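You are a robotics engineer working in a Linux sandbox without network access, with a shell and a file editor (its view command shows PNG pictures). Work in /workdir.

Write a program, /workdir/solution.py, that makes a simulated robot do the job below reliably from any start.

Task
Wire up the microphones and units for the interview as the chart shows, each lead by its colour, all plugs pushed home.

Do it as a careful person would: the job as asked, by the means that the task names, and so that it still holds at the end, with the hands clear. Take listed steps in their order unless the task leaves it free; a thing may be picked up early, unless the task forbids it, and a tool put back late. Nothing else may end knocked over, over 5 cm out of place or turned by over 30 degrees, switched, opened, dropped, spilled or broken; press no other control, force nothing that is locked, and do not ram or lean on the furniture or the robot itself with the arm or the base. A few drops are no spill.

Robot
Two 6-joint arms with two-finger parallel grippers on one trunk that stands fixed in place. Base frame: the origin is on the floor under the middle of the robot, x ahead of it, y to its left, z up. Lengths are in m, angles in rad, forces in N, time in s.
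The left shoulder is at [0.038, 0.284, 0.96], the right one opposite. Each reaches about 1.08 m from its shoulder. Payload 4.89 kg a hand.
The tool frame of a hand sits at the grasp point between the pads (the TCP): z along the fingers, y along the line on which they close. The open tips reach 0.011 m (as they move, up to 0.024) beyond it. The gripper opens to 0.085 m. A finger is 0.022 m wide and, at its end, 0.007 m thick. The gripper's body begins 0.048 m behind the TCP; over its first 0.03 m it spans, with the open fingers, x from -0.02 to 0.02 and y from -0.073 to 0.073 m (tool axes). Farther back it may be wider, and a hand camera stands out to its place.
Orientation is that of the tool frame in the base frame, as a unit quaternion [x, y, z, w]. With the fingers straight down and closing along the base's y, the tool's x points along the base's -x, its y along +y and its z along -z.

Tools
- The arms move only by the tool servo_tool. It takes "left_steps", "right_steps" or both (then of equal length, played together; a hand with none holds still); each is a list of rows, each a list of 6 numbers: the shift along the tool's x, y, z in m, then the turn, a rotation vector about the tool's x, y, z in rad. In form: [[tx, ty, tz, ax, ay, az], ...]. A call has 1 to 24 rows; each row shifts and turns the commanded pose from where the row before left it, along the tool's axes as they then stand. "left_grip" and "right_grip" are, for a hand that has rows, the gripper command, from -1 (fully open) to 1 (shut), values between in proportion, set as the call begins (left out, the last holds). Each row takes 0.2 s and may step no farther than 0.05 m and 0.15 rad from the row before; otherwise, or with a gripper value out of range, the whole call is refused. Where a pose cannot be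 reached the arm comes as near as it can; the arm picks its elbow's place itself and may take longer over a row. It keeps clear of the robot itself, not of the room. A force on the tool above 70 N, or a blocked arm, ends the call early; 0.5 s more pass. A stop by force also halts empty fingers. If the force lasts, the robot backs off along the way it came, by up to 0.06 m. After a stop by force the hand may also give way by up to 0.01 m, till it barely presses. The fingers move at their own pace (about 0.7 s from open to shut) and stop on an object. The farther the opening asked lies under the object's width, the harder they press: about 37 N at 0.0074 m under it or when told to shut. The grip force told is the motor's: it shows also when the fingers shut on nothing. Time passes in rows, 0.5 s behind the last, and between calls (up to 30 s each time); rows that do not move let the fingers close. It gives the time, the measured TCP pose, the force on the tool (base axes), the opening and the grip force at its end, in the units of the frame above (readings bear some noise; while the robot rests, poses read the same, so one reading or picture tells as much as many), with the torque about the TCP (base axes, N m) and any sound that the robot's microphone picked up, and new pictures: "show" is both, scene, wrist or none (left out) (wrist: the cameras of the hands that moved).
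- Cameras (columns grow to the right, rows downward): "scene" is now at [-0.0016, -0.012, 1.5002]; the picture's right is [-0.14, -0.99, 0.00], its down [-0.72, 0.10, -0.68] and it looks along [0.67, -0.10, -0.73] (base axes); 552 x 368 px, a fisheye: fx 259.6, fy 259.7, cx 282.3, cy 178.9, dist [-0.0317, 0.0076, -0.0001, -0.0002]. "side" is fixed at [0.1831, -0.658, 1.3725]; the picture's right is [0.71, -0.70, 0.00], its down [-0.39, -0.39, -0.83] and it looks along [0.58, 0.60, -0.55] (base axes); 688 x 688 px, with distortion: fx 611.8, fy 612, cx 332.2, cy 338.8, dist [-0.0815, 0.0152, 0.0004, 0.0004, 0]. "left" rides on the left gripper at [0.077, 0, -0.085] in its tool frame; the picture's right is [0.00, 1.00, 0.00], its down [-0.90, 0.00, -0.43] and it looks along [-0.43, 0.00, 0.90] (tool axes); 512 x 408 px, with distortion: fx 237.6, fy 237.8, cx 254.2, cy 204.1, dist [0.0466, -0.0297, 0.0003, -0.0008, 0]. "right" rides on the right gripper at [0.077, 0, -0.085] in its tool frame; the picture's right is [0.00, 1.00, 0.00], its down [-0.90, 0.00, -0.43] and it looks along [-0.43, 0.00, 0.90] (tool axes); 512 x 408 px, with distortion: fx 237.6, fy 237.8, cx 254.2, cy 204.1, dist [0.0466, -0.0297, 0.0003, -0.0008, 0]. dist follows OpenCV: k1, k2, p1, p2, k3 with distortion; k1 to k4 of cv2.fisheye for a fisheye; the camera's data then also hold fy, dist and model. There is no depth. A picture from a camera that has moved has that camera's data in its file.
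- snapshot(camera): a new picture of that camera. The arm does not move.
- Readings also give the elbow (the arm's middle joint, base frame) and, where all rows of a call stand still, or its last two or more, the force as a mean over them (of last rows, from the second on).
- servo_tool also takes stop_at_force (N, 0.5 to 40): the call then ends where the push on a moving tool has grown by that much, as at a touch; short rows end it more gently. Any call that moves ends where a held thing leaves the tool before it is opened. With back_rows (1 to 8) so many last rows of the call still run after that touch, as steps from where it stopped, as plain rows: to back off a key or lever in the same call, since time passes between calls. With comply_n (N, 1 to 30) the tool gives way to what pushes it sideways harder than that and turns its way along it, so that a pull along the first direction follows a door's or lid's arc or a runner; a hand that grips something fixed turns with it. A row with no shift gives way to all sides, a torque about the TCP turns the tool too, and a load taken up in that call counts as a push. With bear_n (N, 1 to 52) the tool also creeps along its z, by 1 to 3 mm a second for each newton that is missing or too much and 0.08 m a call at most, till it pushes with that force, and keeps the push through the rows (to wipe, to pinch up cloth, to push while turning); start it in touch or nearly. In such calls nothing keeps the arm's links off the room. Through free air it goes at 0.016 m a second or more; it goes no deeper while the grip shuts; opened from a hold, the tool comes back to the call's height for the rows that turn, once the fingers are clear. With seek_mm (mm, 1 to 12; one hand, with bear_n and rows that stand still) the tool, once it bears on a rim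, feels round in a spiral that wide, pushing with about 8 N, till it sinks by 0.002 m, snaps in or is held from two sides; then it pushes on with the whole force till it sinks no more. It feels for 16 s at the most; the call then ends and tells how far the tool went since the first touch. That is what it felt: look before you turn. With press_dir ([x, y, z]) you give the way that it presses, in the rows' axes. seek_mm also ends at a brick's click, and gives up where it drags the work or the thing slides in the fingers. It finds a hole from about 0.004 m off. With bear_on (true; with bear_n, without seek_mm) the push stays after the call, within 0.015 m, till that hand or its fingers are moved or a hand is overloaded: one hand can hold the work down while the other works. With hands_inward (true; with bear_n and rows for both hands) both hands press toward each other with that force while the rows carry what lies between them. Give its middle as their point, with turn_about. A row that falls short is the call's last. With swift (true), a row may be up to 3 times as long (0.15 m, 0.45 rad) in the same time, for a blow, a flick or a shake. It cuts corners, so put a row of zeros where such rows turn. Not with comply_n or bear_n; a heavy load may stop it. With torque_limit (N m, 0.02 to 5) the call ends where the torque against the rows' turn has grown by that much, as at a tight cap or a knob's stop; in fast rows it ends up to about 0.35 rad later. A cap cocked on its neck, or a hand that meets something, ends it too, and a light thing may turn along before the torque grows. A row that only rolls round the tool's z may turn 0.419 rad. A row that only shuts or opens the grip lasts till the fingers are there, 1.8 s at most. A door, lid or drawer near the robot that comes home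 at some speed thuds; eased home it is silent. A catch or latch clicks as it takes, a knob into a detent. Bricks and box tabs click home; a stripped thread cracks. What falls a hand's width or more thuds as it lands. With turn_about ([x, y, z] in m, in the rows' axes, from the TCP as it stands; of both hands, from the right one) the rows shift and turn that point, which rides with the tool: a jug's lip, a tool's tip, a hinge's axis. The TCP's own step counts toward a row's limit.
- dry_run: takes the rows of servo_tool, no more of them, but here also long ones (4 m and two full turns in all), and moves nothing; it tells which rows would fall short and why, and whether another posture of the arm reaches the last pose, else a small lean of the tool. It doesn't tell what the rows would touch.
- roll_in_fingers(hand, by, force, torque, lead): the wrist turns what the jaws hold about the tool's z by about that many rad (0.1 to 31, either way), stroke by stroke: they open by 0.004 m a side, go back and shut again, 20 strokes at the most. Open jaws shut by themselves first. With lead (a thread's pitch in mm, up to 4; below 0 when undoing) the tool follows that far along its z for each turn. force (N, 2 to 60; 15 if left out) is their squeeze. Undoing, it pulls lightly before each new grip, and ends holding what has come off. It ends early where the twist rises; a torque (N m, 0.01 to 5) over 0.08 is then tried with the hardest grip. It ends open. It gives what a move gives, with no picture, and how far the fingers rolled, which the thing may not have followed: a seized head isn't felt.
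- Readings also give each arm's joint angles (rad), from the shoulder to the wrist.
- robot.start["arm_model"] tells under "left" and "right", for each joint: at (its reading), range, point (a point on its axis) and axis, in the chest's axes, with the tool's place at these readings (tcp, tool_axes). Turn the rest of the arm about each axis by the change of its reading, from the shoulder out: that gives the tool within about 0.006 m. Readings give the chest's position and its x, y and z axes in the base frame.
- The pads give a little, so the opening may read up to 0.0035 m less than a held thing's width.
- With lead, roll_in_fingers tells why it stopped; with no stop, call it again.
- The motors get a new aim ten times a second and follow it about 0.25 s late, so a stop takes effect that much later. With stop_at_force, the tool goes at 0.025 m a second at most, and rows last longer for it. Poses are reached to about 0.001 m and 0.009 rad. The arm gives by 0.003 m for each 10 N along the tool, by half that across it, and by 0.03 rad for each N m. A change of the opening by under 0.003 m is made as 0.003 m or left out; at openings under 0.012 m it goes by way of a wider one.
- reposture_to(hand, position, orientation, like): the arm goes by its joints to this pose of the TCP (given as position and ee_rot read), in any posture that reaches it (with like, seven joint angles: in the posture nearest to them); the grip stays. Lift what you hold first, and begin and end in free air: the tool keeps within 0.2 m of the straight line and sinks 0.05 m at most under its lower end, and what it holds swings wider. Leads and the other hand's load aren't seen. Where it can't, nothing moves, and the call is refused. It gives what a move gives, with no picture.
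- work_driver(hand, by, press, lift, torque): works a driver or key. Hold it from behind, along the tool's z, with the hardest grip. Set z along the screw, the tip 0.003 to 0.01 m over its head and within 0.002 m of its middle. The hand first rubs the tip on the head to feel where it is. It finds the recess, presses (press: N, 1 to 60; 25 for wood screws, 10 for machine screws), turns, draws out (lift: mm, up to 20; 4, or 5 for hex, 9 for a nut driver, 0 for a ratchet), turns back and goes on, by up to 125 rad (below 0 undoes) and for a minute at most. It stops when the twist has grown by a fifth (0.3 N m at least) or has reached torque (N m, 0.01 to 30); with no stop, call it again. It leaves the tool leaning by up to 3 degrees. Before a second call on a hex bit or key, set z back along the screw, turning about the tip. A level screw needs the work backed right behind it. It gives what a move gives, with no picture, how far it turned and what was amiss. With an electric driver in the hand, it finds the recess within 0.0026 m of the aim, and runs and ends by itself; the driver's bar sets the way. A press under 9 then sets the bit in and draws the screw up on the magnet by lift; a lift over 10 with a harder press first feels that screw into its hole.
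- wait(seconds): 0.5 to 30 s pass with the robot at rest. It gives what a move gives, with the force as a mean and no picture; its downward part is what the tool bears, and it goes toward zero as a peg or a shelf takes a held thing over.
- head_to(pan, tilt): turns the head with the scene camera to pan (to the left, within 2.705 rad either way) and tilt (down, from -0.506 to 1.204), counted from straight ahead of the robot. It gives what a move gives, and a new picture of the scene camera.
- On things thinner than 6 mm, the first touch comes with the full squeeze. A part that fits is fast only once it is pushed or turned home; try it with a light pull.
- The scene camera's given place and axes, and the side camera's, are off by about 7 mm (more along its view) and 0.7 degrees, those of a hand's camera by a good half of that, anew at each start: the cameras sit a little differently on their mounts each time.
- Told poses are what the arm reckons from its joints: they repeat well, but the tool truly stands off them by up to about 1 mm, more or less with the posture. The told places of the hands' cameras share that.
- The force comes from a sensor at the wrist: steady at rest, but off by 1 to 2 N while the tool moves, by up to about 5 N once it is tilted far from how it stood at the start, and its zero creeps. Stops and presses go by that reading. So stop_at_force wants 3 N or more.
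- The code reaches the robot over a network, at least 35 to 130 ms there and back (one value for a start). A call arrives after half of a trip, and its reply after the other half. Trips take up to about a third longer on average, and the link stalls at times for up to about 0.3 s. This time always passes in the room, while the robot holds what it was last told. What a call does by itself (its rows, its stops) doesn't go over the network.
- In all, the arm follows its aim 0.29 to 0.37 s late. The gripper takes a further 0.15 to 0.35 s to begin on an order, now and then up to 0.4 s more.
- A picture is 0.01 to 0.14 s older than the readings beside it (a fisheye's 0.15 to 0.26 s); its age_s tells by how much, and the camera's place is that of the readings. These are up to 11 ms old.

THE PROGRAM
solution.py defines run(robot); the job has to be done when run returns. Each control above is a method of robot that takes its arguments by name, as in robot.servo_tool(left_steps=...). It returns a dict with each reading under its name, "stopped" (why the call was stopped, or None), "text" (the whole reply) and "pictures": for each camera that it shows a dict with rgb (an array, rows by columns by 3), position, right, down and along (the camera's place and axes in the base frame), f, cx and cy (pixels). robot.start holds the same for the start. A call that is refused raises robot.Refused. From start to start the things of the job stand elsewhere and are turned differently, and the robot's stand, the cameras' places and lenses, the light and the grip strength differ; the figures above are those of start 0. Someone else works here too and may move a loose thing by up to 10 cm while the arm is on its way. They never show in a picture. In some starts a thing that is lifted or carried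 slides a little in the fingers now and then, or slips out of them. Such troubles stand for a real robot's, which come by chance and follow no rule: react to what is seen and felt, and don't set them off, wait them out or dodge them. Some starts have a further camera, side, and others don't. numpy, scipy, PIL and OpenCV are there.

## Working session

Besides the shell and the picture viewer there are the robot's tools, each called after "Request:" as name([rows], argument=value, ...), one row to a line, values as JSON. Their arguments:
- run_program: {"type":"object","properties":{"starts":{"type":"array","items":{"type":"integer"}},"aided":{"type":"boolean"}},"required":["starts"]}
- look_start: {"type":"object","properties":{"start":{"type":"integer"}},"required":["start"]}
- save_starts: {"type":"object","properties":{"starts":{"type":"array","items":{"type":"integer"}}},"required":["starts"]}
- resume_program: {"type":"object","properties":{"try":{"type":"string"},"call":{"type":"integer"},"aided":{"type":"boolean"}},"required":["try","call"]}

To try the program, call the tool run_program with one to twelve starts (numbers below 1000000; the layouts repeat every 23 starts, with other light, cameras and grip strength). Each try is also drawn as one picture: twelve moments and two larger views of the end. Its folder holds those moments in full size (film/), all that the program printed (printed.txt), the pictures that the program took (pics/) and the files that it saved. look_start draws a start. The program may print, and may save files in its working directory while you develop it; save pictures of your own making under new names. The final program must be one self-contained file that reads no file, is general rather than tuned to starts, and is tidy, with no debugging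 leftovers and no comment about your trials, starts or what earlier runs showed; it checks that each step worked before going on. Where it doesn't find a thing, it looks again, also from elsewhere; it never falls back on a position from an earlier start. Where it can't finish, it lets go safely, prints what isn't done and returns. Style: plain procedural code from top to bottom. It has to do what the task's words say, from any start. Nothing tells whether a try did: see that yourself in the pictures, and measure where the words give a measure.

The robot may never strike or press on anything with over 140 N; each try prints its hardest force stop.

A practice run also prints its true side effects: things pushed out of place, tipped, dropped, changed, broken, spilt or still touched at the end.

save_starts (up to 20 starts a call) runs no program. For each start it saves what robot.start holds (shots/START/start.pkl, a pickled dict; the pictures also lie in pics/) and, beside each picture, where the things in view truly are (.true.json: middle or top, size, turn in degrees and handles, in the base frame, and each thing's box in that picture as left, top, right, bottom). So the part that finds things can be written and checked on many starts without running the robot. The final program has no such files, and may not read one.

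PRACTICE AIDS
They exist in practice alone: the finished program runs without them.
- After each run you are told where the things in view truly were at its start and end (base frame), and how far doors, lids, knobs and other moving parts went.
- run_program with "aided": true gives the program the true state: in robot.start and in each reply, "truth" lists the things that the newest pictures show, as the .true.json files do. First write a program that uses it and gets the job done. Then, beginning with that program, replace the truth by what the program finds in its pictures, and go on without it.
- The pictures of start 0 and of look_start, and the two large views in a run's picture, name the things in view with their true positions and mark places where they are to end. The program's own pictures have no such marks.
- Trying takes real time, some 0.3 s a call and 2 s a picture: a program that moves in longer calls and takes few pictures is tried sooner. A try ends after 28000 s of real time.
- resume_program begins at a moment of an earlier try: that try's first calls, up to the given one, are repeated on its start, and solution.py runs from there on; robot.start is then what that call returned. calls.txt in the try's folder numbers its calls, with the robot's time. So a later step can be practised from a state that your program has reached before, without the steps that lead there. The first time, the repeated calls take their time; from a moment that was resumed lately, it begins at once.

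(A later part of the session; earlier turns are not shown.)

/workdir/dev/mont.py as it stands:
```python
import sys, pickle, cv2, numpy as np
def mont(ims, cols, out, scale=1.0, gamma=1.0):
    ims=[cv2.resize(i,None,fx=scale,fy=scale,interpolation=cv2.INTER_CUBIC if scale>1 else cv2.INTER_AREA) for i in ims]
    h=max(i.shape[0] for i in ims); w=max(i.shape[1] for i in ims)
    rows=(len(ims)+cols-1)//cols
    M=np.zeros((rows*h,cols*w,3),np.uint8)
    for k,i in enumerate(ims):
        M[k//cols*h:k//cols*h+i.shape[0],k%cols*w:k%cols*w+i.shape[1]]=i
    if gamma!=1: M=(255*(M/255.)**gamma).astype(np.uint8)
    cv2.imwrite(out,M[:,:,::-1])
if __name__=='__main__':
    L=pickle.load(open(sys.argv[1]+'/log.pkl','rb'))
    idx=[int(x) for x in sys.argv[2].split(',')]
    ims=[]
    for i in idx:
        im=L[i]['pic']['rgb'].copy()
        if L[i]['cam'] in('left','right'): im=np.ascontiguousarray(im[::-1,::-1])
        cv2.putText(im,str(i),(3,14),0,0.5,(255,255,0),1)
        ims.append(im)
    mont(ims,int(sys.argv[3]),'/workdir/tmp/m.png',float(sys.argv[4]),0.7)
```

```bash
cd /workdir && for s in 3 5 7; do echo "=== $s"; grep -n "" runs/011_start$s/notes.txt | sed -n '/--- orange/,/--- purple/p' | cut -c1-200 | tail -22; done; ls runs/011_start3/pics | tail -70 | head -30; cat dev/pv.py; cat dev/rl.py
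```

```text
=== 3
144:[267 525s] grip 0.014 [ 2.1 -1.8 -0.1]
145:[270 532s] in hand [-0.3 -1.  -0.4  0.1] 0.86
146:[270 532s] socket ('link', 'IN') yaw 0 [1.  0.1 0. ] 0.95
147:[272 535s] try 0 0 depth 6.5 [ 1.  -2.4  0.5]
148:[273 537s] push 12 height 14.5 [-1.3 -0.6  8.8] False
149:[274 538s] push 13 height 11.2 [-1.5  0.  17.8] False
150:[275 540s] push 15 height 9.9 [-2.9 -0.7 23.6] False
151:[276 541s] push 18 height 3.8 [-3.6  0.1 20.1] False
152:[277 542s] push 21 height -2.5 [-2.9 -0.5 24.8] True
153:[280 546s] --- orange [('recorder', 'OUT')]
154:[284 554s] plugs ['jack [ 0.727 -0.321  0.748] yaw 132 dip -0 flat 0.66']
155:[286 563s] close look (([-0.2,  0.9, -1.2]), 'jack [ 0.727 -0.32   0.747] yaw 132 dip -1 AIR 1.06')
156:[286 563s] plan ('recorder', 'OUT') lean 45 roll 0 depth 4.3 gap 23.8 cost 0.23 1.37
157:[289 569s] touch -0.8 [2.2 0.4 2.8]
158:[292 572s] grip 0.014 [2.1 0.4 0.4]
159:[295 580s] in hand [ 0.9 -0.3  0.1  0.8] 0.8
160:[295 580s] socket ('recorder', 'OUT') yaw -75 [ 0.  -1.5  0. ] 0.98
161:[297 583s] try 0 0 depth 6.0 [-0.5  0.6  0.5]
162:[298 585s] push 12 height 13.2 [-0.4 -0.1  2.9] False
163:[299 586s] push 13 height 6.5 [-1.9 -1.2 10.6] False
164:[300 588s] push 15 height 0.4 [-3.3 -1.  14.9] True
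165:[303 592s] --- purple [('mixer', 'RETURN'), ('link', 'RETURN')]
=== 5
153:[273 537s] push 13 height 4.9 [-0.8  1.4  7.8] False
154:[274 539s] push 15 height -0.4 [-1.7  2.5 14.5] True
155:[277 543s] --- orange [('recorder', 'OUT')]
156:[279 547s] plugs ['jack [ 1.047 -0.49   0.748] yaw -18 dip -16 AIR 0.67']
157:[280 551s] FELL SHORT True []
158:[283 556s] FELL SHORT True []
159:[285 557s] close look None
160:[285 557s] --- orange [('recorder', 'OUT')]
161:[286 563s] FELL SHORT True []
162:[289 566s] plugs ['jack [ 0.78  -0.398  0.748] yaw 139 dip -0 flat 1.07']
163:[291 574s] close look (([-0.2,  0.4, -0. ]), 'jack [ 0.78  -0.397  0.748] yaw 140 dip -0 flat 1.00')
164:[291 574s] plan ('recorder', 'OUT') lean 38 roll 0 depth 6.2 gap 23.8 cost 0.00 1.44
165:[294 580s] touch -0.7 [-2.8 -0.3  6. ]
166:[297 584s] grip 0.0141 [-1.3 -1.6 -0.5]
167:[300 591s] in hand [ 0.4 -0.7  0.4  1.7] 0.88
168:[300 591s] socket ('recorder', 'OUT') yaw -75 [-0.4 -1.1  0. ] 0.97
169:[302 594s] try 0 0 depth 5.5 [-0.8  3.1 -2.6]
170:[303 596s] push 12 height 14.2 [-1.7  2.   3.5] False
171:[304 598s] push 13 height 10.6 [-0.6  3.3 13.8] False
172:[305 599s] push 15 height 6.2 [-0.4  3.9 13.5] False
173:[306 600s] push 18 height -0.3 [-0.5  2.8 15.2] True
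174:[309 604s] --- purple [('mixer', 'RETURN'), ('link', 'RETURN')]
=== 7
133:[245 494s] touch -1.2 [-0.6  1.7  7.3]
134:[248 498s] grip 0.0136 [1.5 0.2 0.1]
135:[251 504s] in hand [-0.6 -0.5 -0.5 -0.8] 0.92
136:[251 504s] socket ('link', 'IN') yaw 0 [0.7 0.1 0. ] 0.95
137:[253 507s] try 0 0 depth 6.7 [-1.8  1.1 -0.6]
138:[254 508s] push 12 height 12.6 [-2.7  1.1  5. ] False
139:[255 510s] push 13 height 6.9 [-4.6  1.5 12.9] False
140:[256 511s] push 15 height 0.3 [-4.5  1.  14.8] True
141:[259 515s] --- orange [('recorder', 'OUT')]
142:[261 519s] plugs ['jack [ 0.661 -0.305  0.747] yaw 174 dip -3 AIR 0.82']
143:[263 528s] close look (([-0.2, -0. ,  1.1]), 'jack [ 0.661 -0.305  0.748] yaw 173 dip -0 flat 0.90')
144:[263 528s] plan ('recorder', 'OUT') lean 45 roll 0 depth 6.1 gap 23.8 cost 0.00 1.14
145:[266 535s] touch -1.0 [ 2.1 -0.6  5.4]
146:[269 538s] grip 0.0141 [ 2.  -0.6 -0.6]
147:[272 546s] in hand [-0.6 -1.   0.2 -0.3] 0.94
148:[272 546s] socket ('recorder', 'OUT') yaw -75 [ 0.7 -0.3  0. ] 0.96
149:[274 549s] try 0 0 depth 5.5 [-0.7 -1.6  1.8]
150:[275 551s] push 12 height 14.5 [-2.1 -1.9  6.4] False
151:[276 552s] push 13 height 11.0 [-3.  -1.2 16.3] False
152:[277 554s] push 15 height 5.8 [-7.5  0.3 17. ] False
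153:[278 555s] push 18 height 0.1 [-8.6 -1.6 19. ] True
154:[281 559s] --- purple [('mixer', 'RETURN'), ('link', 'RETURN')]
409_right.json
409_right.png
411_right.json
411_right.png
413_right.json
413_right.png
414_right.json
414_right.png
416_right.json
416_right.png
417_right.json
417_right.png
418_right.json
418_right.png
419_right.json
419_right.png
421_right.json
421_right.png
422_right.json
422_right.png
424_right.json
424_right.png
425_right.json
425_right.png
426_right.json
426_right.png
427_right.json
427_right.png
429_right.json
429_right.png
# usage: pv.py cols scale [crop=r0,r1,c0,c1] 010_start0:12,13- ...  (nearest picture at or after the call; 'N-' = at or before)
import sys,glob,cv2,numpy as np
from mont import mont
from rl import runlog
ims=[];crop=None
for a in sys.argv[3:]:
    if a.startswith('crop='): crop=[int(x) for x in a[5:].split(',')]; continue
    r,ii=a.split(':')
    if '_' in r and 'start' not in r: r=r.replace('_','_start')
    L=runlog(r,False)
    fs={i:list(e[2]['pictures'].values())[0]['file'] for i,e in enumerate(L) if e[2].get('pictures')}
    for i in ii.split(','):
        k=max(x for x in fs if x<=int(i[:-1])) if i.endswith('-') else min(x for x in fs if x>=int(i))
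        im=cv2.imread(fs[k])[:,:,::-1]
        if 'scene' not in fs[k] and 'side' not in fs[k]: im=im[::-1,::-1]
        if crop: im=im[crop[0]:crop[1],crop[2]:crop[3]]
        im=np.ascontiguousarray(im); cv2.putText(im,f"{r.split('start')[1]}:{k}",(3,14),0,0.5,(255,255,0),1); ims.append(im)
mont(ims,int(sys.argv[1]),'/workdir/tmp/m.png',float(sys.argv[2]),0.75)
import pickle,glob,cv2,numpy as np
def runlog(run,rgb=True):
    L=pickle.load(open(f'/workdir/runs/{run}/log.pkl','rb'))
    nums=sorted({int(f.split('/')[-1].split('_')[0]) for f in glob.glob(f'/workdir/runs/{run}/pics/*.png')})
    k=0
    for name,kw,r in L:
        if r.get('pictures'):
            for cam,p in r['pictures'].items():
                p['file']=f'/workdir/runs/{run}/pics/{nums[k]:03d}_{cam}.png'
                if rgb: p['rgb']=np.ascontiguousarray(cv2.imread(p['file'])[:,:,::-1])
            k+=1
    assert k==len(nums),(k,len(nums))
    return L
```

View /workdir/runs/011_start14/film.png

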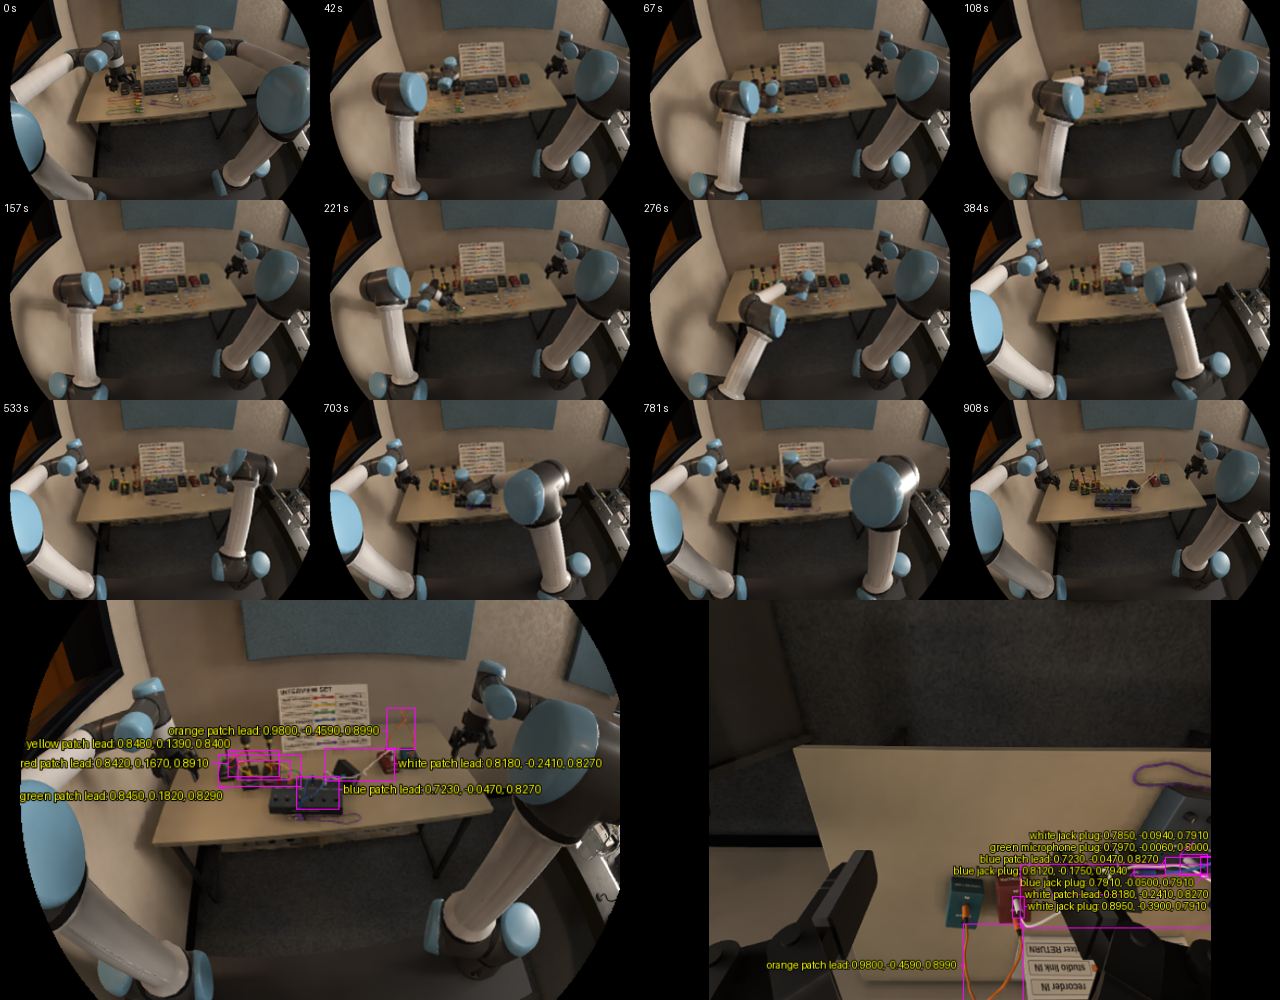

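```bash
cd /workdir && python3 dev/pv.py 4 0.75 011_14:283,284,293,294,295,298 011_3:294,295,304,305 011_7:272,282 011_5:285,300,310,316
```

```text
(no output)
```

View /workdir/tmp/m.png

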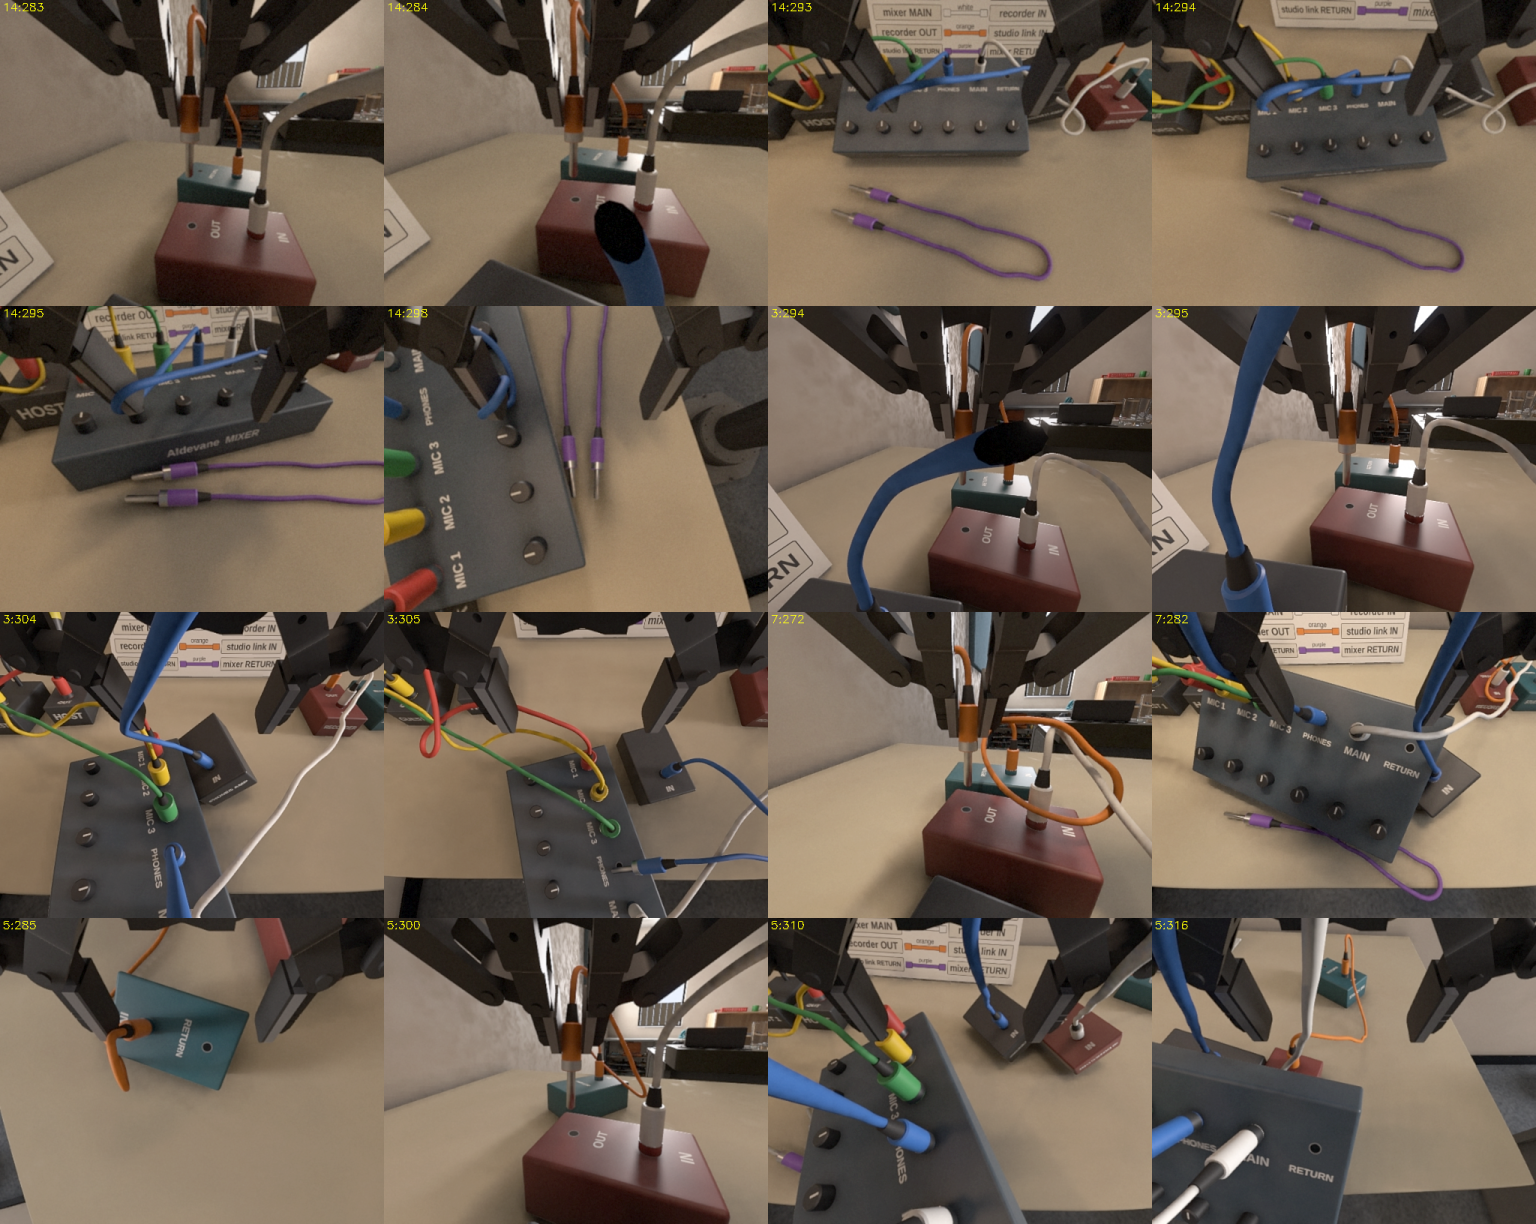

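```bash
cd /workdir && python3 dev/pv.py 4 0.75 011_0:265,266,276,277,278,281,286,299,316,328,344,346,355,356,371,440-
```

```text
(no output)
```

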